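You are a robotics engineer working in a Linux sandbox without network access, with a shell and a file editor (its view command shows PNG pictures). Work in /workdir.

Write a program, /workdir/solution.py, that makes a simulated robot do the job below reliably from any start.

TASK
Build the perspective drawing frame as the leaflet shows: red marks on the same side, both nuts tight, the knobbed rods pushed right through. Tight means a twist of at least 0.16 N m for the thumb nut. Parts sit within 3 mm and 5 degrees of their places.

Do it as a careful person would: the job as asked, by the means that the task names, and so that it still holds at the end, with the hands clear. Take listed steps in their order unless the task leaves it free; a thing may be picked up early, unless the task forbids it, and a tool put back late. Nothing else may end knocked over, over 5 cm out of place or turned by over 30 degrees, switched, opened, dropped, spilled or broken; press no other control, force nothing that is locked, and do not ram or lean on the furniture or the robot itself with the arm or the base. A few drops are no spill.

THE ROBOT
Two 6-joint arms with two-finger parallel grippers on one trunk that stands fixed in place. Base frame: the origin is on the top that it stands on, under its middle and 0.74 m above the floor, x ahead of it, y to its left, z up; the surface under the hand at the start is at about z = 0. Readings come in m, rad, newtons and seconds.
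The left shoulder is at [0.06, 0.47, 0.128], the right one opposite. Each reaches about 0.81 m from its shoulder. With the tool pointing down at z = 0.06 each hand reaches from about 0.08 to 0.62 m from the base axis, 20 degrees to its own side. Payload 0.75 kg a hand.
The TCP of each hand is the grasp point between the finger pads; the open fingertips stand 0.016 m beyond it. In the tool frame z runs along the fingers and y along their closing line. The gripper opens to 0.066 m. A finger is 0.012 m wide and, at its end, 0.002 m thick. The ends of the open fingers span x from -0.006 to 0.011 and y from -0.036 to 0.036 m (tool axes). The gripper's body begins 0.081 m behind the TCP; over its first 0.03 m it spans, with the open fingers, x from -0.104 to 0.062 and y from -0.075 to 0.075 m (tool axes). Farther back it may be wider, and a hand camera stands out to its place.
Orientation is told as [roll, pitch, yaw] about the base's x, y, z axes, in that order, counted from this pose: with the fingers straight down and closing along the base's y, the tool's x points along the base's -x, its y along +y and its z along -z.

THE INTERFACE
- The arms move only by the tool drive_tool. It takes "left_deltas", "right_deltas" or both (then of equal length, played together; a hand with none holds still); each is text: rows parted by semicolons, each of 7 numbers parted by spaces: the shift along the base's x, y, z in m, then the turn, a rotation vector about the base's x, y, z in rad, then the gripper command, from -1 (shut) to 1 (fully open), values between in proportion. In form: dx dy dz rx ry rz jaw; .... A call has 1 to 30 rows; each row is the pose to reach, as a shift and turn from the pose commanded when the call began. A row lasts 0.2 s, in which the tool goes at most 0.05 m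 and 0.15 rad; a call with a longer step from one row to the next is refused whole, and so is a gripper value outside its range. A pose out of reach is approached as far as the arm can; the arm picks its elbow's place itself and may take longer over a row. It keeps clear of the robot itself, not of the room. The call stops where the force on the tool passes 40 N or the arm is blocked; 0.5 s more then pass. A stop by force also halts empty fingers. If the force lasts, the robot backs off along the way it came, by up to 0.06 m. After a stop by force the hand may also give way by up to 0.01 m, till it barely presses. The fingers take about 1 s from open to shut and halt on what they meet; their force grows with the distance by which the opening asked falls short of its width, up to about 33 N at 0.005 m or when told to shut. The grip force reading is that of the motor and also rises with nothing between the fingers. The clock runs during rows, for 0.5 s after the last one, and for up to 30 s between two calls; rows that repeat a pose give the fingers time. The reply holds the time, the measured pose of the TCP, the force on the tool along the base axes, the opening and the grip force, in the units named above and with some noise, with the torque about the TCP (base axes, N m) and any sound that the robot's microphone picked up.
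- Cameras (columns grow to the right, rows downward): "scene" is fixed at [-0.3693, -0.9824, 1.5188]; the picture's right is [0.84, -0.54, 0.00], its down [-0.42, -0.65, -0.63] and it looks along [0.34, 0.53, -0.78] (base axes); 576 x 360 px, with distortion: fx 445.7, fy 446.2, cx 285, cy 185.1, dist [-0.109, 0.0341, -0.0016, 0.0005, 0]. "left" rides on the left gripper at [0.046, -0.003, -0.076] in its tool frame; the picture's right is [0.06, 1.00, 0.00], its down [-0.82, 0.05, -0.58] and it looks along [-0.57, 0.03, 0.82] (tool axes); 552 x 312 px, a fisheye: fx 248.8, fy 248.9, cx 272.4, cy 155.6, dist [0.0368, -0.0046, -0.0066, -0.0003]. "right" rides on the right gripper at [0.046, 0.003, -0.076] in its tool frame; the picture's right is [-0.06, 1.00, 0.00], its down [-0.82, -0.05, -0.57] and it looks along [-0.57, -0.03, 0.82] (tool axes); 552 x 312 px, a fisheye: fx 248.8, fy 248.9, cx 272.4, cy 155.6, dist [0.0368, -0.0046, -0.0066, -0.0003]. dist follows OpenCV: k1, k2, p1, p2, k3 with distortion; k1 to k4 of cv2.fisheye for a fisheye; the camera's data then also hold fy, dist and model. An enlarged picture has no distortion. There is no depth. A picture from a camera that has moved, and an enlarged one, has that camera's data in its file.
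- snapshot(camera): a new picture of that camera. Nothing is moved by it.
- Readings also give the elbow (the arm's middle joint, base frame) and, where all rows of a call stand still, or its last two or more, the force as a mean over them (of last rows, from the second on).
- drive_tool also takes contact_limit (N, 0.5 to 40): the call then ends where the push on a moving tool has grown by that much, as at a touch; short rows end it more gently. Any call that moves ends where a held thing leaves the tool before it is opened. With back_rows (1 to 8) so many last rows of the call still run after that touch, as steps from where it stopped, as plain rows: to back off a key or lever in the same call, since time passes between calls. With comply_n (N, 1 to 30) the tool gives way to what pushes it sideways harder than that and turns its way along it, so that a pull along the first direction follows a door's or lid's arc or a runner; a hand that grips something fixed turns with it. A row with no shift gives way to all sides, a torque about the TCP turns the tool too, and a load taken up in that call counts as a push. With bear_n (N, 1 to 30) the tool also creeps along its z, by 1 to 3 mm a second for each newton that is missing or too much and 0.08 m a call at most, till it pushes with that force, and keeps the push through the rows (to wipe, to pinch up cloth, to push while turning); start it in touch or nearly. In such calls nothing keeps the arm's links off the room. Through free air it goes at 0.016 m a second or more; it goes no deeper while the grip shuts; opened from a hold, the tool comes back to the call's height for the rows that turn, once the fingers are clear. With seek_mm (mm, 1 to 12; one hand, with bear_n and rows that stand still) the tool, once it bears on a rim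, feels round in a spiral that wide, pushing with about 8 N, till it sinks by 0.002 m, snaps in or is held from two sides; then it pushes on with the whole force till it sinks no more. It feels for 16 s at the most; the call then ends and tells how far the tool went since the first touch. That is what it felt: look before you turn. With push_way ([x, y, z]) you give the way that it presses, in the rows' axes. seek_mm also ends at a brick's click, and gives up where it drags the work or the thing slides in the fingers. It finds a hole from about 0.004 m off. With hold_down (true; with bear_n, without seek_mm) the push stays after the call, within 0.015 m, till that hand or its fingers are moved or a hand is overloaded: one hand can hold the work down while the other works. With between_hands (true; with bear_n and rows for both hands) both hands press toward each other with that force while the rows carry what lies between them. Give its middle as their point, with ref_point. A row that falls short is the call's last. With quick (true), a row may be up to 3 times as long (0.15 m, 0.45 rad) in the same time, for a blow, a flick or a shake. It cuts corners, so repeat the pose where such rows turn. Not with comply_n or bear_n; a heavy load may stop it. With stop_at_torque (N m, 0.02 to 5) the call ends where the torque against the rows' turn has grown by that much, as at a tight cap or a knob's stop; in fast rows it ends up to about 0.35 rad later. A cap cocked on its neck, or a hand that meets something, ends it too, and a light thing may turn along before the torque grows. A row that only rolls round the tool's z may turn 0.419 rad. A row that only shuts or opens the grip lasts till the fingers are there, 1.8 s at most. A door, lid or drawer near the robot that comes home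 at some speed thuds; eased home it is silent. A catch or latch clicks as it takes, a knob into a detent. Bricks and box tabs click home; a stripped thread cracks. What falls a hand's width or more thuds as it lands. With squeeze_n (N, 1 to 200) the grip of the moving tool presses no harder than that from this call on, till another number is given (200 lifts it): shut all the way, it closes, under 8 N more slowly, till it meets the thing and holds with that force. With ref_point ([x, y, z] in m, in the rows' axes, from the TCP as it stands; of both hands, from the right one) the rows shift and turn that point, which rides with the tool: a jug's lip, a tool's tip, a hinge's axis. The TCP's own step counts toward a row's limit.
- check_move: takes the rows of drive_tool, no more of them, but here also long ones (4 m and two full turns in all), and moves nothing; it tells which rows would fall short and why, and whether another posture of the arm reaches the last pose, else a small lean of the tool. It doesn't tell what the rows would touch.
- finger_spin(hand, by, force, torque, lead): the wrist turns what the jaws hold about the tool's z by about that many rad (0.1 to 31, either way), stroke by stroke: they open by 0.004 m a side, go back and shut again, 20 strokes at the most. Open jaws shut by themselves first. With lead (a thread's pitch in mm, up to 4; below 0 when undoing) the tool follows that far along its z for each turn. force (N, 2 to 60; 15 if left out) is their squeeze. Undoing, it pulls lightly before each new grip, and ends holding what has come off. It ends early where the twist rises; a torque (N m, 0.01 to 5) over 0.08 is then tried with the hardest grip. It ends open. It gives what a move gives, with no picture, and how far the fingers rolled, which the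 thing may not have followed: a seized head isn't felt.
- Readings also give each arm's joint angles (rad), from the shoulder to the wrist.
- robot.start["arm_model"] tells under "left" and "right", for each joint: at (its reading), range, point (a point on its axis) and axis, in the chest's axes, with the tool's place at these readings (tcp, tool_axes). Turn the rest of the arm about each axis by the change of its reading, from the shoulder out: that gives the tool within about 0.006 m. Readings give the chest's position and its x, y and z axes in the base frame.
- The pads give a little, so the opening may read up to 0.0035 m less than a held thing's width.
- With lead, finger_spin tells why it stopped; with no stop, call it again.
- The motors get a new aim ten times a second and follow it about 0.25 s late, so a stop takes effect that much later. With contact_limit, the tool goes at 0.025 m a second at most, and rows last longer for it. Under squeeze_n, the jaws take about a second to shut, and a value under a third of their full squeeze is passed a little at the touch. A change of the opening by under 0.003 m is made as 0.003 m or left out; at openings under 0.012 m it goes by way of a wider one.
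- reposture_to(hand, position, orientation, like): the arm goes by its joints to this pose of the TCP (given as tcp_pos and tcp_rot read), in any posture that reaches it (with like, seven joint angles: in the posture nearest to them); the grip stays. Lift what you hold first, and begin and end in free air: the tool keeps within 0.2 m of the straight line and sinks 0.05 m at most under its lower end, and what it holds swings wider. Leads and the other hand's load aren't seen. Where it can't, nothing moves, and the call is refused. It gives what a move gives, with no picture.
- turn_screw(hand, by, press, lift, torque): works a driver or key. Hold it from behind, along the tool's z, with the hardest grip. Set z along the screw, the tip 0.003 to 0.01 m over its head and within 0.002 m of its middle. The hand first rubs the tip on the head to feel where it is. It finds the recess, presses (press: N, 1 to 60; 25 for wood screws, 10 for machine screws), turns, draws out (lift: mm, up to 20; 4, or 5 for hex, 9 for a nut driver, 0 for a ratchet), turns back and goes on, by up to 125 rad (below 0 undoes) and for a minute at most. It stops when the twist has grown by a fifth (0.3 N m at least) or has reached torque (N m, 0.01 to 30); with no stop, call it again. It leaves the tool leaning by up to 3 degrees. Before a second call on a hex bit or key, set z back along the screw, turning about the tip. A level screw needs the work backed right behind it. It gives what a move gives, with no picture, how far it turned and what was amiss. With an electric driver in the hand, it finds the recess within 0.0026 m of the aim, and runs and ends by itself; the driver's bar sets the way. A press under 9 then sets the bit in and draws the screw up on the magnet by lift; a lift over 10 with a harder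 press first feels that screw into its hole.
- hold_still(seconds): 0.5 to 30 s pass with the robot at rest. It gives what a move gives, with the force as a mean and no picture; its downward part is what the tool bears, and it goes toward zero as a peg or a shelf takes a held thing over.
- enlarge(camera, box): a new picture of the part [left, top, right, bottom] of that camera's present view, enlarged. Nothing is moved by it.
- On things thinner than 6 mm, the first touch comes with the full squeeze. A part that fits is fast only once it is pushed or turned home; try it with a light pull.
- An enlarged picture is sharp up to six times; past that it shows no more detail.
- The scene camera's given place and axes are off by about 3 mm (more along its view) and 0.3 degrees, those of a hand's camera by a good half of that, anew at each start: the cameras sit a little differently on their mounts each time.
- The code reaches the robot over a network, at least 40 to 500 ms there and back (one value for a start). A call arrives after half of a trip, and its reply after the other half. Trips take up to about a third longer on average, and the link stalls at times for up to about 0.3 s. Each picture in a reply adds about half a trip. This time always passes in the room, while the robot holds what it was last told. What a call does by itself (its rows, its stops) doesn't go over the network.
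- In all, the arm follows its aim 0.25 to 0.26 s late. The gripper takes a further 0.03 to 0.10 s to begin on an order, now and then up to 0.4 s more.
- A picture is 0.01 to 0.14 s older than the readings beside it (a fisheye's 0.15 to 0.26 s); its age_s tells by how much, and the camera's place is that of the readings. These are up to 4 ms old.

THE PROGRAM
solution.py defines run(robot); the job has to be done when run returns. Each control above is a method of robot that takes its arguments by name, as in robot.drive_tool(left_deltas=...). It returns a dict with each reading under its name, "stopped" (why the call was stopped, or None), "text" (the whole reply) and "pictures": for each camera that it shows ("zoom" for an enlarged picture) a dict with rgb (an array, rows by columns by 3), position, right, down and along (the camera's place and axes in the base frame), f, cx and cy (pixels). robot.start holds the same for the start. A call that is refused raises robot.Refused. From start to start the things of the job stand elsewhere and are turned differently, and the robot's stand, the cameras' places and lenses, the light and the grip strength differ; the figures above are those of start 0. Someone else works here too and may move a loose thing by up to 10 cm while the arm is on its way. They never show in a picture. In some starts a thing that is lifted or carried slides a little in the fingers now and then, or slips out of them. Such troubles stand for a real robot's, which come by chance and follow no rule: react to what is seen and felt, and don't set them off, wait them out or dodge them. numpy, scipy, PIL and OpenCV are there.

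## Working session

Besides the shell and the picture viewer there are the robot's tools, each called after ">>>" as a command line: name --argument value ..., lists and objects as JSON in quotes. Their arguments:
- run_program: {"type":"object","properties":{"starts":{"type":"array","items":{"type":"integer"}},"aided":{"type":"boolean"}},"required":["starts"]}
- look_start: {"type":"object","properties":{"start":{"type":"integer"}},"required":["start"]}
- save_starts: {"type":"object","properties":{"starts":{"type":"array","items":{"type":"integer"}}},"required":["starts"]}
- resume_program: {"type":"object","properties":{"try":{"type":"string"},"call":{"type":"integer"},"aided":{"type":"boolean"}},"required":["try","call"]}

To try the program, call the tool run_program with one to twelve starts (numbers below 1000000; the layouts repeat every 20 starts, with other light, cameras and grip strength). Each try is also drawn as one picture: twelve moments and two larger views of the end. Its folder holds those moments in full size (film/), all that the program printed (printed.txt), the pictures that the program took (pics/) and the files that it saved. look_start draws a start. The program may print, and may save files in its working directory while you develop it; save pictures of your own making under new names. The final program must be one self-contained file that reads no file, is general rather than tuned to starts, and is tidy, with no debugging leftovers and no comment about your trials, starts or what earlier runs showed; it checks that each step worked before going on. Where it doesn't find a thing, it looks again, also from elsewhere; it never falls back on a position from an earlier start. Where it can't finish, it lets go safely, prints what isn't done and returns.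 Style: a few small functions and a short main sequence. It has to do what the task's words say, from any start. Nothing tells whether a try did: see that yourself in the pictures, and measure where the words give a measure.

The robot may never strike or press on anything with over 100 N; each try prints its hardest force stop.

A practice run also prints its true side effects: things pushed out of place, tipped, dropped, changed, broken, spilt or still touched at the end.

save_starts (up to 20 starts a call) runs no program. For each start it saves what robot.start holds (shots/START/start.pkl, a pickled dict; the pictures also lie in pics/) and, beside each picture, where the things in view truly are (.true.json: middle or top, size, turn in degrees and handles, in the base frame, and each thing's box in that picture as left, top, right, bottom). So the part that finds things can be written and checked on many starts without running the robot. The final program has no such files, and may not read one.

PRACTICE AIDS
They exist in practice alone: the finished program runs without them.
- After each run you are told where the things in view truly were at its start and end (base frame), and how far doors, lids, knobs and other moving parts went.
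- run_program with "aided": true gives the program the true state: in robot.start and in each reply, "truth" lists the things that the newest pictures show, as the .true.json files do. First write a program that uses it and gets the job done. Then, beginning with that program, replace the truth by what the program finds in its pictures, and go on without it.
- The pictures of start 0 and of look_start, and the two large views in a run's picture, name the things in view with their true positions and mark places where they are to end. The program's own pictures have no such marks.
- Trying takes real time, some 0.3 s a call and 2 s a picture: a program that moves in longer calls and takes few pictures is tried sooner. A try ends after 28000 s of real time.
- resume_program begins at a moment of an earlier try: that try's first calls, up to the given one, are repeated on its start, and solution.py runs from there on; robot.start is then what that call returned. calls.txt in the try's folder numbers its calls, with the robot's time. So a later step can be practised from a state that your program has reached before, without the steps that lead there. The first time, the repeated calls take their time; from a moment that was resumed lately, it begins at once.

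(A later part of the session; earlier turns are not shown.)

```bash
cd /workdir; wc -l src/*.py dev/log.py dev/trace.py; cat dev/mk.sh; cat src/a_geom.py src/b_kin.py src/c_shape.py
```

```text
    91 src/a_geom.py
    72 src/b_kin.py
   156 src/c_shape.py
   146 src/d_parts.py
   365 src/e_vision.py
   210 src/f_arm.py
    70 src/g_room.py
   234 src/h_world.py
   104 src/i_carry.py
   146 src/j_board.py
   360 src/k_build.py
    41 src/l_check.py
    89 src/m_main.py
    23 dev/log.py
   108 dev/trace.py
  2215 total
#!/bin/bash
cd /workdir; cat src/[a-y]_*.py dev/log.py "$@" > solution.py; python3 -m py_compile solution.py
import collections
import functools
import itertools
import math

import cv2
import numpy as np
from scipy.linalg import block_diag
from scipy.spatial import ConvexHull
from scipy.spatial.transform import Rotation

MM = 0.001
DEG = math.pi / 180
X, Y, Z = np.eye(3)


# ---------------------------------------------------------------- geometry

def unit(v):
    v = np.asarray(v, float)
    return v / (np.linalg.norm(v, axis=-1, keepdims=True) + 1e-12)


def norm(v):
    return float(np.linalg.norm(v))


def rot(v):
    return cv2.Rodrigues(np.asarray(v, float))[0]


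def rotvec(R):
    return Rotation.from_matrix(R).as_rotvec()


def pose(R=None, p=(0, 0, 0)):
    T = np.eye(4)
    if R is not None:
        T[:3, :3] = R
    T[:3, 3] = p
    return T


def shift(p):
    return pose(None, p)


def turn(v):
    return pose(rot(v))


def twist(d):
    return pose(rot(d[3:]), d[:3])


def inv(T):
    return pose(T[:3, :3].T, -T[:3, :3].T @ T[:3, 3])


def apply(T, P):
    return np.asarray(P, float) @ T[:3, :3].T + T[:3, 3]


def wrap(a):
    return (a + math.pi) % (2 * math.pi) - math.pi


def yaw_of(T):
    return math.atan2(T[1, 0], T[0, 0])


def flat(x, y, yaw, z=0.0):
    return pose(rot(Z * yaw), (x, y, z))


def angle(a, b):
    return math.atan2(norm(np.cross(a, b)), float(np.dot(a, b)))


def swing(a, b):
    """The shortest turn that takes direction a to direction b."""
    return rot(unit(np.cross(a, b)) * angle(a, b))


def gap(A, B):
    """Shift and rotation vector, in base axes, that take pose A to pose B."""
    return np.r_[B[:3, 3] - A[:3, 3], rotvec(B[:3, :3] @ A[:3, :3].T)]


def moved(A, d):
    return pose(rot(d[3:]) @ A[:3, :3], A[:3, 3] + d[:3])


# ---------------------------------------------------------------- the arms' geometry

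DOWN = np.diag([-1.0, 1.0, -1.0])
SIDE = {"left": -1, "right": 1}
UPPER_ARM, ELBOW_BEND, FOREARM, HAND_LENGTH = 0.30594, 0.19740, 0.300, 0.1997
JOINT_LOW = np.array([-1.2, -1.4, 0.4, -2.6, 0.1, -3.054])
JOINT_HIGH = np.array([2.2, 1.222, 2.9, 2.6, 2.199, 3.054])
LENS = np.array([0.046, 0.0, -0.076])


def shoulder(side):
    return np.array([0.06, -0.47 * SIDE[side], 0.128])


def arm_frames(side, q):
    """Tool pose, and a point and the axis of each joint, for six joint angles."""
    s = SIDE[side]
    R1 = rot(Z * s * q[0])
    elbow = shoulder(side) + R1 @ rot(Y * (q[1] + ELBOW_BEND)) @ Z * UPPER_ARM
    R3 = R1 @ rot(Y * (q[1] + q[2]))
    wrist = elbow + R3[:, 2] * FOREARM
    R4 = R3 @ rot(Z * s * q[3])
    R6 = R4 @ rot(Y * q[4]) @ rot(Z * s * q[5])
    points = np.array([shoulder(side), shoulder(side), elbow, wrist, wrist, wrist])
    axes = np.array([Z * s, R1[:, 1], R1[:, 1], R3[:, 2] * s, R4[:, 1], R6[:, 2] * s])
    return pose(R6, wrist + R6[:, 2] * HAND_LENGTH), points, axes


def jacobian(side, q):
    T, points, axes = arm_frames(side, q)
    return np.vstack([np.cross(axes, T[:3, 3] - points).T, axes.T])


def joint_angles(side, T):
    """Joint angles (..., 6) for tool poses (..., 4, 4), with the wrist bent downward; NaN out of reach."""
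    s = SIDE[side]
    w = T[..., :3, 3] - T[..., :3, 2] * HAND_LENGTH - shoulder(side)
    heading, far = np.arctan2(w[..., 1], w[..., 0]), np.linalg.norm(w, axis=-1)
    with np.errstate(invalid="ignore"):
        lift = np.arccos((UPPER_ARM ** 2 + far ** 2 - FOREARM ** 2) / (2 * UPPER_ARM * far))
        fold = np.arccos((far ** 2 - UPPER_ARM ** 2 - FOREARM ** 2) / (2 * UPPER_ARM * FOREARM))
    upper = np.arccos(w[..., 2] / far) - lift
    ch, sh, cf, sf = np.cos(heading), np.sin(heading), np.cos(upper + fold), np.sin(upper + fold)
    back = np.stack([ch * cf, sh * cf, -sf, -sh, ch, 0 * ch, ch * sf, sh * sf, cf], -1)
    M = back.reshape(*ch.shape, 3, 3) @ T[..., :3, :3]
    roll, spin = np.arctan2(M[..., 1, 2], M[..., 0, 2]), np.arctan2(M[..., 2, 1], -M[..., 2, 0])
    pitch = np.arccos(np.clip(M[..., 2, 2], -1, 1))
    return np.stack([s * heading, upper - ELBOW_BEND, fold + ELBOW_BEND, s * roll, pitch, s * spin], -1)


def leeway(q):
    """How far each joint is from its limits, and the wrist from standing right over the shoulder."""
    out = UPPER_ARM * np.sin(q[..., 1:2] + ELBOW_BEND) + FOREARM * np.sin(q[..., 1:2] + q[..., 2:3])
    return np.nan_to_num(np.concatenate([np.minimum(q - JOINT_LOW, JOINT_HIGH - q), 5 * (out - 0.06)], -1), nan=-1)


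def within_limits(q, margin):
    return leeway(q).min(-1) > margin


def read_pose(reply, side):
    return pose(Rotation.from_euler("xyz", reply[side + "_tcp_rot"]).as_matrix() @ DOWN, reply[side + "_tcp_pos"])


def read_joints(reply, side):
    """The six joint readings, refined by the reading of the tool's pose."""
    q = np.delete(np.array(reply[side + "_joint angles"], float), 2)
    trust = np.array([4, 4, 4, 0.4, 0.4, 0.4])
    J = jacobian(side, q) * trust[:, None]
    return q + np.linalg.solve(J.T @ J + np.eye(6), J.T @ (trust * gap(arm_frames(side, q)[0], read_pose(reply, side))))


# ---------------------------------------------------------------- shapes

class Shape:
    """Edges and solids of a rigid part, built from measures in millimetres."""

    def __init__(self):
        self.lines, self.tubes, self.solids, self.corners, self.skin = [], [], [], [], np.zeros((0, 3))

    def solid(self, points):
        points = np.array(points, float) * MM
        hull = ConvexHull(points)
        self.corners.append(points)
        self.solids.append(np.unique(hull.equations.round(7), axis=0))
        ribs = points[np.unique(np.sort(hull.simplices[:, [0, 1, 1, 2, 2, 0]].reshape(-1, 2)), axis=0)]
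        skin = np.vstack([points] + [np.linspace(a, b, int(norm(b - a) / 0.006) + 2) for a, b in ribs])
        self.skin = np.vstack([self.skin, skin[np.unique(np.round(skin / 0.004), axis=0, return_index=True)[1]]])
        return self

    def add(self, other, T):
        """Take in another shape that stands at this pose."""
        R = T[:3, :3]
        self.lines += [np.r_[apply(T, l[:6].reshape(2, 3)).ravel(), (l[6:].reshape(3, 3) @ R.T).ravel()] for l in other.lines]
        self.tubes += [np.r_[apply(T, t[:6].reshape(2, 3)).ravel(), t[6:]] for t in other.tubes]
        self.corners += [apply(T, points) for points in other.corners]
        self.solids += [planes @ inv(T) for planes in other.solids]
        self.skin = np.vstack([self.skin, apply(T, other.skin)])
        return self

    def line(self, a, b, face, other=None, dark=(0, 0, 0)):
        """An edge between two faces; dark points to the side of a hole."""
        other = face if other is None else other
        self.lines.append(np.r_[np.multiply(a, MM), np.multiply(b, MM), face, other, dark])
        return self

    def block(self, lo, hi):
        return self.solid(list(itertools.product(*zip(lo, hi))))

    def box(self, lo, hi, skip=lambda mid: False):
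        self.block(lo, hi)
        for k, (s, t) in itertools.product(range(3), itertools.product((0, 1), repeat=2)):
            i, j = (k + 1) % 3, (k + 2) % 3
            a, b = np.array(lo, float), np.array(hi, float)
            a[i] = b[i] = (lo, hi)[s][i]
            a[j] = b[j] = (lo, hi)[t][j]
            if not skip((a + b) / 2):
                self.line(a, b, np.eye(3)[i] * (2 * s - 1), np.eye(3)[j] * (2 * t - 1))
        return self

    def outline(self, points, face, hole=False, walls=False):
        points = np.array(points, float)
        mid = points.mean(0)
        for a, b in zip(points, np.roll(points, -1, 0)):
            inward = unit(np.cross(face, b - a))
            inward *= np.sign(inward @ (mid - a))
            self.line(a, b, face, -inward if walls else None, inward * hole)
        return self

    def slot(self, x, y, z, wide, deep):
        corners = [(x + i * wide / 2, y + j * deep / 2, z) for i, j in ((-1, -1), (1, -1), (1, 1), (-1, 1))]
        return self.outline(corners, Z, hole=True)

    def ring(self, mid, face, radius, hole=False, walls=False):
        return self.outline(circle(mid, face, radius, 16, 1.013), face, hole, walls)

    def tube(self, a, b, ra, rb=None):
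        rb = ra if rb is None else rb
        axis = unit(np.subtract(b, a))
        self.tubes.append(np.r_[a, b, ra, rb] * MM)
        return self.solid(np.vstack([circle(a, axis, ra, 10), circle(b, axis, rb, 10)]))

    def edges(self, eye):
        """The lines that face a camera at eye, with the outlines of round bodies."""
        found = list(self.lines)
        for tube in self.tubes:
            a, b, ra, rb = tube[:3], tube[3:6], tube[6], tube[7]
            axis = unit(b - a)
            off = eye - a - axis * ((eye - a) @ axis)
            c = (ra + (rb - ra) * ((eye - a) @ axis) / norm(b - a)) / max(norm(off), 1e-6)
            if abs(c) < 0.8:
                for side in (-1, 1):
                    n = unit(off) * c + side * math.sqrt(1 - c * c) * unit(np.cross(axis, off))
                    look = unit(eye - a)
                    found.append(np.r_[a + n * ra, b + n * rb, look, look, 0, 0, 0])
        found = np.array(found).reshape(-1, 15)
        look = unit(eye - (found[:, :3] + found[:, 3:6]) / 2)
        facing = np.maximum((found[:, 6:9] * look).sum(1), (found[:, 9:12] * look).sum(1))
        return found[facing > 0.12]

    def hides(self, eye, points, margin):
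        """Which of the points lie behind this shape, seen from eye."""
        hidden = np.zeros(len(points), bool)
        rays = points - eye
        for planes in self.solids:
            start = planes[:, :3] @ eye + planes[:, 3] - margin
            if start.max() < 0:
                continue
            rate = rays @ planes[:, :3].T
            rate[np.abs(rate) < 1e-12] = 1e-12
            t = -start / rate
            enter = np.where(rate < 0, t, 0).max(1)
            leave = np.where(rate > 0, t, 1).min(1)
            hidden |= np.maximum(enter, 0) < np.minimum(leave, 1)
        return hidden

    def bounds(self):
        return np.array([[f(points, 0) for points in self.corners] for f in (np.min, np.max)])

    def distance(self, points, cap):
        """About how far the nearest of the points is from the solids, up to cap; below zero inside."""
        lo, hi = self.bounds[0] - cap, self.bounds[1] + cap
        points = points[((points > lo.min(0)) & (points < hi.max(0))).all(1)]
        if len(points):
            for k in np.flatnonzero(((lo < points.max(0)) & (hi > points.min(0))).all(1)):
                cap = min(cap, (self.solids[k][:, :3] @ points.T + self.solids[k][:, 3:]).max(0).min())
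        return cap

    def apart(self, other, T, cap):
        """About how far this shape is from another that stands at this pose."""
        return other.distance(apply(inv(T), self.skin), self.distance(apply(T, other.skin), cap))


def circle(mid, axis, radius, count, grow=1.0):
    u = unit(np.cross(axis, X if abs(axis[0]) < 0.9 else Y))
    v = np.cross(axis, u)
    t = np.arange(count)[:, None] * 2 * math.pi / count
    return np.asarray(mid, float) + radius * grow * (np.cos(t) * u + np.sin(t) * v)


class Body:
    """Something with a pose, in the world or riding on a parent."""

    jitter = np.zeros((6, 6))

    def __init__(self, name, shape=None, T=None, parent=None):
        self.name, self.shape, self.parent = name, shape, parent
        self.T = np.eye(4) if T is None else T

    @property
    def world(self):
        return self.T if self.parent is None else self.parent.world @ self.T

    def chain(self):
        return [self] + (self.parent.chain() if self.parent else [])

    def attach(self, parent):
        self.T = self.world if parent is None else inv(parent.world) @ self.world
        self.parent = parent

    def rates(self):
        return np.eye(6)

    def correct(self, change):
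        self.T = self.T @ twist(change)
```

```bash
cd /workdir; cat src/d_parts.py src/e_vision.py
```

```text
# ---------------------------------------------------------------- the parts (millimetres)

def board_shape():
    shape = Shape().box((-120, -100, 8), (120, 100, 25), lambda m: m[1] == 100 and m[2] > 20 or (m[2], m[1]) == (25, 0))
    shape.box((-120, 40, 25), (120, 100, 37), lambda m: m[2] == 25 and m[1] != 40)
    for s in (-1, 1):
        shape.line((120 * s, -100, 25), (120 * s, 40, 25), Z, X * s).slot(91 * s, 65, 37, 14, 18)
    for x in (-40, 0, 40):
        shape.ring((x, 75, 37), Z, 4.2, hole=True)
    return shape.slot(0, -75, 25, 14.4, 10.4)


def stand_shape():
    return Shape().box((-100, -60, 0), (100, 60, 30), lambda m: m[2] == 0).slot(60, 35, 30, 14.4, 10.4)


def rest_shape():
    shape = Shape().box((-85, -45, 0), (85, 45, 5), lambda m: m[2] < 5)
    for s in (-1, 1):
        shape.box((75 * s - 5, -45, 5), (75 * s + 5, 45, 23.5), lambda m: m[2] == 5)
    return shape


def upright_shape():
    shape = Shape().box((-11, -13, 0), (11, 13, 120)).box((-6.6, -8.6, -24), (6.6, 8.6, 0), lambda m: m[2] == 0)
    for s, z in itertools.product((-1, 1), (40, 80)):
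        shape.ring((11 * s, 0, z), X * s, 6)
    return shape.tube((0, 0, 120), (0, 0, 143), 3).ring((0, 0, 144.5), Z, 2.6)


def pointed_shape(length):
    shape = Shape().tube((0, 0, 5), (0, 0, length), 2.5).tube((0, 0, 0), (0, 0, 5), 1.1, 2.5)
    return shape.ring((0, 0, 0), -Z, 1.1, walls=True).ring((0, 0, 5), -Z, 2.5, walls=True)


def rod_shape():
    return pointed_shape(153).tube((0, 0, 153), (0, 0, 158), 2.5, 1.1).ring((0, 0, 158), Z, 1.1, walls=True)


def rail_shape():
    shape = Shape().box((-108, -17, 0), (108, 17, 16))
    for x, y, r in ((-91, -4, 3.3), (91, -4, 3.3), (-40, 6, 2.8), (0, 6, 2.8), (40, 6, 2.8)):
        shape.ring((x, y, 16), Z, r, hole=True)
    return shape.outline([(-30, -17, 16), (30, -17, 16), (30, -9, 16), (-30, -9, 16)], Z)


def nut_shape():
    shape = Shape().tube((0, 0, 8.5), (0, 0, 16.5), 11.7).tube((0, 0, 0), (0, 0, 8.5), 7)
    shape.solid(np.vstack([circle((0, 0, 17), Z, 11, 12), [(0, 0, 10)]]))
    return shape.ring((0, 0, 17), Z, 11.25).ring((0, 0, 17), Z, 3.12, hole=True).ring((0, 0, 8.5), -Z, 11.7, walls=True)


def knobbed_shape():
    shape = pointed_shape(212).tube((0, 0, 212), (0, 0, 230), 7.5)
    return shape.ring((0, 0, 212), -Z, 7.5, walls=True).ring((0, 0, 230), Z, 7.5, walls=True)


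def post_shape():
    shape = Shape().box((-11, -8, 0), (11, 8, 47)).box((-6.9, -4.9, -14), (6.9, 4.9, 0), lambda m: m[2] == 0)
    return shape.slot(0, 0, 47, 12.6, 5.8)


def peep_shape():
    shape = Shape().box((-6, -2.5, 0), (6, 2.5, 24), lambda m: m[2] == 24)
    shape.solid(np.vstack([circle((0, y, 40), Y, 18, 16) for y in (-2.5, 2.5)]))
    for s in (-1, 1):
        shape.ring((0, 2.5 * s, 40), Y * s, 18, walls=True)
    return shape


def leaflet_shape():
    corners = [(x, y, z) for x in (-210, 210) for y, z in ((-96, 0), (46, 265), (96, 0))]
    return Shape().solid(corners).outline([corners[k] for k in (0, 1, 4, 3)], unit((0, -265, 142)), hole=-1)


def robot_shape():
    shape = Shape().tube((0, 0, 0), (0, 0, 80), 53).tube((0, 0, 80), (0, 0, 135), 36).tube((0, 0, 135), (0, 0, 600), 22)
    for side in SIDE:
        foot = shoulder(side) / MM * (1, 1, 0)
        shape.tube(foot, foot + Z * 25, 125).tube(foot, foot + Z * 160, 75)
    return shape


@functools.cache
def hand_shape(opening_mm):
    """The gripper's body, camera and fingers, with the fingertips' outlines as the camera sees them."""
    shape = Shape().block((-34, -75, -114), (36, 75, -81)).block((-104, -28, -155), (0, 28, -90))
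    shape.block((25, -24, -105), (64, 24, -62)).block((-42, -42, -225), (42, 42, -110))
    rings = ((16.1, -1.1, 8.9, -0.1, 1.5), (-25, -16, 16.8, 4, 20.3), (-81, -30, 26, 9, 42))
    for s in (-1, 1):
        tip, mid, root = ([(x, s * (opening_mm / 2 + y), z) for x in (x0, x1) for y in (y0, y1)] for z, x0, x1, y0, y1 in rings)
        shape.solid(tip + mid).solid(mid + root)
        shape.line(tip[2], tip[0], -Z, dark=Y * s).line(tip[0], mid[0], -Z, dark=Y * s).line(tip[3], mid[3], -Z, dark=-X)
    return shape


Hold = collections.namedtuple("Hold", "pose width cost")
Kind = collections.namedtuple("Kind", "shape twins rests holds")


def at(x, y, z):
    return shift(np.array([x, y, z]) * MM)


def spins(count):
    return [turn(Z * k * 2 * math.pi / count) for k in range(count)]


def lying(height, spin=0):
    return at(0, 0, height) @ turn(Y * 90 * DEG) @ turn(Z * spin * DEG)


def holds(places, widths, tilts, pad=np.eye(4)):
    """Ways to grip a part from above at a point of the pads. The widths go evenly round it; a tilt brings the camera nearer to its foot."""
    return [Hold(at(*place) @ spin @ turn(-Y * tilt * DEG) @ pose(DOWN) @ inv(pad), width * MM, cost + tilt_cost)
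            for place, cost in places.items() for spin, width in zip(spins(len(widths)), widths) if width
            for tilt, tilt_cost in tilts.items()]


TILTS = {0: 0, 8: 0.1, 16: 0.5, 24: 1.5, 32: 3, -8: 1, 45: 5, 60: 7, -60: 8}
KINDS = {
    "board": Kind(board_shape(), spins(1), [np.eye(4)], []),
    "leaflet": Kind(leaflet_shape(), spins(1), [np.eye(4)], []),
    "stand": Kind(stand_shape(), spins(1), [np.eye(4)], []),
    "rest": Kind(rest_shape(), spins(1), [np.eye(4)], []),
    "upright": Kind(upright_shape(), spins(2), [lying(11), lying(13, 90)],
                    holds({(0, 0, 97): 0, (0, 0, 70): 0.5}, [26, 22] * 2, TILTS)),
    "rod": Kind(rod_shape(), spins(16), [lying(2.5)], holds({(0, 0, 135): 0, (0, 0, 110): 0.5}, [5] * 16, TILTS)),
    "rail": Kind(rail_shape(), spins(1), [np.eye(4)],
                 holds({(x, 0, 21): abs(x) / 20 for x in range(-60, 61, 20)}, [34, 0] * 2, {0: 0, 12: 0.5, -12: 0.5, 24: 1.5, -24: 1.5})),
    "nut": Kind(nut_shape(), spins(16), [np.eye(4)], holds({(0, 0, 22): 0}, [24] * 16, {0: 0, 15: 1, 30: 2})),
    "knobbed rod": Kind(knobbed_shape(), spins(4), [lying(5)],
                        holds({(0, 0, 222.5): 0}, [15] * 4, {-38: 0.5, -45: 0, -53: 0.3, -60: 1}, at(3.5, 0, 10))
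                        + holds({(0, 0, 150): 0, (0, 0, 180): 0}, [5] * 4, {-70: 0, -80: 0.5, -90: 1}, at(3, 0, 8))),
    "post": Kind(post_shape(), spins(2), [at(0, 0, 14), lying(11), lying(8, 90)],
                 holds({(0, 0, 33): 0}, [16, 22] * 2, TILTS, at(2, 0, 7))),
    "peep sight": Kind(peep_shape(), spins(2), [lying(2.5, 90)], holds({(0, 0, 50): 0}, [5, 0] * 2, {**TILTS, 0: 1.5, 8: 1})
                       + holds({(0, 0, 46): 4}, [0, 36] * 2, TILTS)),
}
STOCK = {
    "stand": [("upright", at(x, 35, 30)) for x in (-70, -5)] + [("rod", at(x, -35, 6)) for x in (-75, -30, 15)]
    + [("peep sight", at(65, -35, 14))],
    "rest": [("knobbed rod", at(-112, y, 0) @ lying(20.5)) for y in (-25, 25)],
}


# ---------------------------------------------------------------- pictures

TABLE = ((-0.05, -0.62), (0.78, 0.62))


def camera_pose(picture):
    u, _, vt = np.linalg.svd(np.column_stack([picture[k] for k in ("right", "down", "along")]))
    return pose(u @ vt, picture["position"])


class View:
    """An enlarged picture (free of distortion), and the state of the hand whose camera took it."""

    def __init__(self, picture, camera):
        self.camera, self.joints, self.jaws = camera, camera.parent.q, camera.parent.shape
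        self.f, self.mid = picture["f"], np.array([picture["cx"], picture["cy"]])
        self.rgb = np.asarray(picture["rgb"])
        self.size = np.array(self.rgb.shape[1::-1])
        self.tone = tones(cv2.GaussianBlur(self.rgb.astype(np.float32), (0, 0), 0.8))
        self.maps = {}

    def recall(self):
        """Set the model of the hand as it stood when the picture was taken."""
        self.camera.parent.read(self.joints)
        self.camera.parent.shape = self.jaws

    @property
    def eye(self):
        return self.camera.world[:3, 3]

    def project(self, points):
        q = apply(inv(self.camera.world), points)
        return q[..., :2] / np.maximum(q[..., 2:], 1e-4) * self.f + self.mid

    def inside(self, pixels, margin=2):
        return ((pixels > margin) & (pixels < self.size - 1 - margin)).all(-1)

    def edge_maps(self, blur):
        """For eight slants, at half size: how near an edge of that slant is, within blur pixels."""
        if not self.maps:
            tone = cv2.GaussianBlur(self.tone, (0, 0), 0.8)
            gx, gy = (cv2.Sobel(tone, cv2.CV_32F, 1 - k, k, scale=0.25) for k in (0, 1))
            xx, xy, yy = (gx * gx).sum(-1), (gx * gy).sum(-1), (gy * gy).sum(-1)
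            size, slant = np.hypot(xx - yy, 2 * xy) ** 0.5, np.arctan2(2 * xy, xx - yy)
            size = np.maximum(size - cv2.blur(size, (9, 9)) - 0.012, 0)
            self.maps[0] = [(255 * size / (size + 0.03) * np.clip(3 * np.cos(slant - k * math.pi / 4) - 1.8, 0, 1))
                            .astype(np.uint8) for k in range(8)]
        if blur not in self.maps:
            disc = cv2.getStructuringElement(cv2.MORPH_ELLIPSE, (blur // 2 * 2 + 1,) * 2)
            self.maps[blur] = np.array([cv2.GaussianBlur(cv2.dilate(m, disc), (0, 0), 0.4 * blur)[::2, ::2]
                                        for m in self.maps[0]])
        return self.maps[blur] / np.float32(255)


def tones(rgb):
    """Brightness and two colour axes, on a scale where shade matters little."""
    r, g, b = np.moveaxis(np.log(rgb + 14), -1, 0)
    return np.stack([(r + g + b) / 3, 2.0 * (r - g), 1.2 * (g - b)], -1).astype(np.float32)


def sample(image, pixels):
    shape = pixels.shape[:-1]
    maps = pixels.reshape(shape[0], -1, 2).astype(np.float32)
    return cv2.remap(image, maps, None, cv2.INTER_LINEAR, borderMode=cv2.BORDER_REPLICATE).reshape(*shape, -1)


def along_lines(lines, count):
    """Points spread along lines, each with its tangent and dark side; and the line of each."""
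    index = np.repeat(np.arange(len(lines)), count)
    part = (np.arange(len(index)) - np.repeat(np.cumsum(count) - count, count) + 0.5) / count[index]
    a, b = lines[index, :3], lines[index, 3:6]
    return np.column_stack([a + (b - a) * part[:, None], unit(b - a), lines[index, 12:]]), index


def edge_points(view, body, others, spacing=5.0):
    """Points on the body's visible edges: place, tangent and dark side in its own axes, and weight."""
    T = body.world
    eye = apply(inv(T), view.eye)
    lines = body.shape.edges(eye)
    span = np.linalg.norm(view.project(apply(T, lines[:, :3])) - view.project(apply(T, lines[:, 3:6])), axis=1)
    count = np.clip(np.round(span / spacing), 1, 60).astype(int)
    table, index = along_lines(lines, count)
    table = np.column_stack([table, np.minimum(span / count / spacing, 1)[index]])
    table = table[view.inside(view.project(apply(T, table[:, :3])))]
    table = table[~body.shape.hides(eye, table[:, :3], -0.15 * MM)]
    for other in others:
        if other is not body and len(table):
            back = inv(other.world)
            near = table[:, :3] + unit(eye - table[:, :3]) * 2 * MM
            table = table[~other.shape.hides(apply(back, view.eye), apply(back @ T, near), 0.3 * MM)]
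    return table


def image_edges(view, body, table):
    """World points, pixels, picture normals and signs toward the dark side of edge points."""
    T = body.world
    points = apply(T, table[:, :3])
    pixels = view.project(points)
    along = unit(view.project(apply(T, table[:, :3] + 1e-4 * table[:, 3:6])) - pixels)
    normal = along[:, ::-1] * (1, -1)
    dark = np.sign(((view.project(apply(T, table[:, :3] + 1e-4 * table[:, 6:9])) - pixels) * normal).sum(1))
    return points, pixels, normal, dark * table[:, 6:9].any(1)


def edge_strength(view, pixels, normal, dark, reach):
    """How much the picture changes across each edge point, for shifts along its normal."""
    steps = np.arange(-reach - 2, reach + 3)
    line = pixels[:, None] + normal[:, None] * steps[None, :, None]
    along = (normal[:, ::-1] * (-1, 1))[:, None]
    tone = sum(sample(view.tone, line + along * k) for k in (-1.5, 0, 1.5)) / 3
    change = tone[:, 2:] - tone[:, :-2]
    light = np.exp(tone[..., 0])
    light = (light[:, 2:] - light[:, :-2]) / cv2.blur(light, (7, 1))[:, 1:-1]
    strength = np.sqrt(light ** 2 + (change[..., 1:] ** 2).sum(-1))
    return np.where(light * dark[:, None] > 0, 0, strength)


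def nearest_edges(strength, spread):
    """Offset and weight of the likeliest edge on each line of strengths."""
    left, mid, right = strength[:, :-2], strength[:, 1:-1], strength[:, 2:]
    reach = mid.shape[1] // 2
    exact = np.arange(-reach, reach + 1) + np.clip(0.5 * (right - left) / np.maximum(2 * mid - left - right, 1e-6), -0.5, 0.5)
    worth = np.where((mid >= left) & (mid > right) & (mid > 0.04), mid / (mid + 0.1), 0)
    best = np.argmax(worth * np.exp(-0.5 * (exact / spread) ** 2), 1)
    rows = np.arange(len(mid))
    return exact[rows, best], worth[rows, best]


def pixel_rates(view, body, points, free):
    """How the pixels of the body's points move as each free body shifts and turns in its own axes."""
    C = view.camera.world
    q = apply(inv(C), points)
    pull = (C[:3, :2].T[None] - (q[:, :2] / q[:, 2:])[:, :, None] * C[:3, 2]) * (view.f / q[:, 2])[:, None, None]
    blocks = []
    for other in free:
        T = other.world
        sign = (other in body.chain()) - (other in view.camera.chain())
        blocks += [sign * pull @ T[:3, :3], sign * np.cross((points - T[:3, 3])[:, None], pull) @ T[:3, :3]]
    return np.concatenate(blocks, -1)


def slants(normal):
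    return np.round(np.arctan2(normal[..., 1], normal[..., 0]) / math.pi * 8).astype(int) % 8


def best_apart(draws, scores, scale, count):
    """The best of the draws, no two of them within one step of the scale."""
    order, best = draws[np.argsort(-scores)[:20 * count]], []
    while len(order) and len(best) < count:
        best.append(order[0])
        order = order[np.linalg.norm((order - order[0]) / scale, axis=1) > 1]
    return np.array(best)


# ---------------------------------------------------------------- searching a picture for a shape

def template(shape, rest, count=64):
    """Points along the edges that a resting shape shows from above and around: place, tangent and two faces of each."""
    found = []
    for eye in apply(inv(rest), [(0, 0, 5), (3, 3, 5), (3, -3, 5), (-3, 3, 5), (-3, -3, 5)]):
        lines = shape.edges(eye)
        length = np.linalg.norm(np.cross(lines[:, 3:6] - lines[:, :3], unit(eye)), axis=1) * np.where(lines[:, 12:].any(1), 2, 1)
        table, index = along_lines(lines, np.round(length / length.sum() * 600).astype(int))
        found.append(np.c_[table[:, :6], lines[index, 6:12]][~shape.hides(eye, table[:, :3], -0.15 * MM)])
    found = np.vstack(found)
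    found = found[np.linspace(0, len(found) - 1, count).astype(int)].reshape(-1, 4, 3) @ rest[:3, :3].T
    found[:, 0] += rest[:3, 3]
    return found


def open_maps(view, blur, others):
    """Edge maps that are neutral where known things cover the picture, and beyond its rim."""
    maps = view.edge_maps(blur)
    cover = np.ones(maps.shape[1:], np.uint8)
    cover[1:-1, 1:-1] = 0
    for other in others:
        for corners in other.shape.corners:
            points = apply(other.world, corners)
            if apply(inv(view.camera.world), points)[:, 2].min() > 0.004:
                cv2.fillConvexPoly(cover, cv2.convexHull(np.round(view.project(points) / 2).astype(np.int32)), 1)
    maps[:, cover > 0] = 0.12
    return maps


def edge_scores(view, maps, edges, spots):
    """The mean of the edge maps along those edges that face the camera, for each spot (x, y, yaw)."""
    back, scores = inv(view.camera.world), []
    for part in np.array_split(spots, len(spots) // 1000 + 1):
        c, s, none = np.cos(part[:, 2]), np.sin(part[:, 2]), np.zeros(len(part))
        R = back[:3, :3] @ np.array([[c, -s, none], [s, c, none], [none, none, none + 1]]).transpose(2, 0, 1)
        q, tangent, *faces = (R.astype(np.float32) @ vectors for vectors in edges.transpose(1, 2, 0).astype(np.float32))
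        q += apply(back, part * (1, 1, 0))[:, :, None]
        xy = q[:, :2] / np.maximum(q[:, 2:], 0.01)
        along = tangent[:, :2] - xy * tangent[:, 2:]
        u, v = (np.clip((xy[:, k] * view.f + view.mid[k]) / 2, 0, maps.shape[2 - k] - 1).astype(np.int32) for k in (0, 1))
        slant = np.round(np.arctan2(-along[:, 0], along[:, 1]) * (8 / math.pi)).astype(np.int32) & 7
        weight = np.hypot(along[:, 0], along[:, 1]) * (np.minimum(*((q * face).sum(1) for face in faces)) < 0)
        scores.append((maps[slant, v, u] * weight).sum(1) / (weight.sum(1) + 1))
    return np.concatenate(scores)


def sightings(view, shape, rest, others, yaws, count=3):
    """The likeliest poses, with scores, at which the shape rests in the picture."""
    edges = template(shape, rest)
    points = edges[:, 0]
    radius = np.linalg.norm(points[:, :2], axis=1).max()
    pixel = (view.eye[2] - points[:, 2].mean()) / view.f
    blurs = (20, 14, 8) if radius > 60 * pixel else (8, 5, 3)
    scale, rng = np.array([1, 1, 1 / radius]) * pixel, np.random.default_rng(0)
    step = 0.8 * blurs[0] * scale
    grid = np.mgrid[TABLE[0][0]:TABLE[1][0]:step[0], TABLE[0][1]:TABLE[1][1]:step[1]].reshape(2, -1).T
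    grid = grid[view.inside(view.project(np.c_[grid, np.full(len(grid), points[:, 2].mean())]), -0.3 * radius / pixel)]
    spots = np.array([np.c_[grid, np.full(len(grid), yaw)] for yaw in np.arange(*yaws, step[2])]).reshape(-1, 3)
    if not len(spots):
        return []
    for blur in blurs + blurs[-1:]:
        maps = open_maps(view, blur, others)
        scores = edge_scores(view, maps, edges[::3 if blur == blurs[0] else 1], spots)
        best = best_apart(spots, scores, 1.2 * blur * scale, 100)
        spots = np.repeat(best, 30, 0)
        spots += rng.normal(size=spots.shape) * 0.35 * blur * scale * (np.arange(len(spots)) % 30 > 0)[:, None]
    best = best_apart(best, edge_scores(view, maps, edges, best), np.array([0.4 * radius, 0.4 * radius, 0.8]), count)
    return [(score, flat(*spot) @ rest) for score, spot in zip(edge_scores(view, maps, edges, best), best)]


# ---------------------------------------------------------------- fitting a shape to a picture

def spread(shift_mm, turn_deg):
    """A pose covariance from the spreads along and about a body's own axes."""
    return np.diag(np.maximum(np.r_[np.broadcast_to(shift_mm, 3) * MM, np.broadcast_to(turn_deg, 3) * DEG], 1e-5) ** 2)


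class Fit:
    """Moves the free bodies, within their joint covariance, till the body's edges meet the picture's."""

    def __init__(self, view, body, free, cov, others):
        self.view, self.body, self.free, self.others = view, body, free, others
        self.first = [b.T for b in free]
        self.cov, self.prior = cov, np.linalg.inv(cov)
        self.seen, self.share = 0.0, 0.0

    def place(self, poses):
        for body, T in zip(self.free, poses):
            body.T = T

    def nudge(self, change):
        self.place([b.T @ twist(d) for b, d in zip(self.free, change.reshape(-1, 6))])

    def gone(self):
        return np.concatenate([gap(np.eye(4), inv(T) @ b.T) for T, b in zip(self.first, self.free)])

    def refine(self, reaches):
        for step, reach in enumerate(reaches):
            if step % 2 == 0:
                table = edge_points(self.view, self.body, self.others)
            if not len(table):
                self.seen, self.share = 0.0, 0.0
                break
            points, pixels, normal, dark = image_edges(self.view, self.body, table)
            offset, worth = nearest_edges(edge_strength(self.view, pixels, normal, dark, reach), 0.6 * reach)
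            weight = table[:, 9] * np.where(dark != 0, 2.0, 1.0)
            self.seen = weight.sum()
            close = np.clip(0.3 * MM * self.view.f / np.linalg.norm(points - self.view.eye, axis=1), 1.3, 2.4)
            self.share = weight[(worth > 0) & (np.abs(offset) < close)].sum() / max(self.seen, 12)
            J = (pixel_rates(self.view, self.body, points, self.free) * normal[:, :, None]).sum(1)
            gone, change = self.gone(), np.zeros(len(self.prior))
            for scale in (0.6 * reach, 0.35 * reach, 0.25 * reach):
                w = worth * weight / (1 + ((offset - J @ change) / max(scale, 0.6)) ** 2) ** 2 / max(0.5 * reach, 1.5) ** 2
                self.cov = np.linalg.inv(J.T @ (J * w[:, None]) + self.prior)
                change = self.cov @ (J.T @ (w * offset) - self.prior @ gone)
            self.nudge(change)
        return self

    def guesses(self, count):
        """Changes of the free poses, drawn from their covariance, under which many edges meet edges."""
        table = edge_points(self.view, self.body, self.others, 9.0)
        if len(table) < 4:
            return []
        points, pixels, normal, dark = image_edges(self.view, self.body, table)
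        slant, weight = slants(normal), table[:, 9] * np.where(dark != 0, 3.0, 1.0)
        root = np.linalg.cholesky(np.linalg.inv(self.prior))
        effect = pixel_rates(self.view, self.body, points, self.free).reshape(-1, len(root)) @ root
        _, gain, ways = np.linalg.svd(effect / math.sqrt(len(table)), full_matrices=False)
        if gain[0] < 2.0:
            return []
        gain, ways, rng = gain[:6] + 1e-9, ways[:6], np.random.default_rng(0)
        draws = rng.normal(size=(3000, 6)) * 1.3 * np.clip(gain / 4, 0, 1)
        for blur in [b for b in (14, 8, 5) if b < gain[0]] + [3, 2]:
            maps = self.view.edge_maps(blur)
            at = pixels + (draws @ ways @ effect.T).reshape(len(draws), -1, 2)
            at = np.clip(at / 2, 0, np.array(maps.shape[:0:-1]) - 1).astype(int)
            scores = maps[slant, at[..., 1], at[..., 0]] @ weight / weight.sum() - 0.004 * (draws ** 2).sum(1)
            best = best_apart(draws, scores, max(0.8 * blur, 3) / gain, 30)
            draws = np.repeat(best, 50, 0)
            jitter = rng.normal(size=draws.shape) * np.minimum(0.45 * blur / gain, 0.6) * np.clip(gain / 2, 0, 1)
            draws = draws + jitter * (np.arange(len(draws)) % 50 > 0)[:, None]
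        return list(best[:count] @ ways @ root.T)

    def search(self, count=3):
        """Refine from the present poses and from a few good guesses, and keep the best."""
        results = []
        for change in [np.zeros(len(self.prior))] + self.guesses(count):
            self.place(self.first)
            self.nudge(change)
            gone = self.refine((7, 5, 3, 2)).gone()
            results.append((self.share - 0.002 * gone @ self.prior @ gone, [b.T for b in self.free]))
        self.place(max(results, key=lambda r: r[0])[1])
        return self.refine((3, 2, 2))


def swing_to_tip(view, rod, pivot):
    """Swing a rod that points away from the camera about a pivot, till its tip is where its colour ends in the picture."""
    along = np.linspace(0.06, -0.06, 400)
    line = apply(rod.world, along[:, None] * Z)
    colour = sample(view.tone, view.project(line)[:, None])[:, 0] * (0.3, 1, 1)
    unlike = np.linalg.norm(colour - np.median(colour[:80], axis=0), axis=1)
    level = np.median(unlike[-120:]) / 2
    if level > 0.06 and view.inside(view.project(line[[0, -1]])).all():
        ray = unit(line[np.argmax(np.cumsum(np.sign(level - unlike)))] - view.eye)
        axis, rim = rod.world[:3, 2], apply(rod.world, 5 * MM * Z)
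        rim = rim + 2.5 * MM * unit(np.cross(axis, np.cross(view.eye - rim, axis)))
        R = swing(rim - pivot, view.eye + ray * ((rim - view.eye) @ ray) - pivot)
        rod.T = inv(rod.parent.world) @ pose(R, pivot - R @ pivot) @ rod.world


class Belief:
    """The joint covariance of all that pictures can correct: the bodies' poses and the arms' errors."""

    def __init__(self):
        self.cov, self.slots = np.zeros((0, 0)), {}

    def reset(self, body, cov):
        if body not in self.slots:
            self.slots[body] = slice(len(self.cov), len(self.cov) + len(cov))
            self.cov = block_diag(self.cov, cov)
        slot = self.slots[body]
        self.cov[slot], self.cov[:, slot] = 0, 0
        self.cov[slot, slot] = cov

    def loosen(self, body, cov):
        self.cov[self.slots[body], self.slots[body]] += cov

    def rates(self, free):
        rates = np.zeros((6 * len(free), len(self.cov)))
        for k, body in enumerate(free):
            rates[6 * k:6 * k + 6, self.slots[body]] = body.rates()
        return rates

    def fit(self, view, body, others, least):
        """Fit the body to the picture, and take the result in if at least this share of its edges is found."""
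        free = [b for b in dict.fromkeys(view.camera.chain() + body.chain()) if b in self.slots]
        rates = self.rates(free)
        prior = rates @ self.cov @ rates.T + block_diag(*[b.jitter for b in free])
        fit = Fit(view, body, free, prior, others).search()
        gone, fit.result = fit.gone(), inv(view.camera.world) @ body.world
        fit.place(fit.first)
        if fit.share >= least:
            gain = self.cov @ rates.T @ fit.prior
            self.cov = self.cov - gain @ (prior - fit.cov) @ gain.T
            self.cov = (self.cov + self.cov.T) / 2
            for thing, slot in self.slots.items():
                thing.correct(gain[slot] @ gone)
        return fit
```

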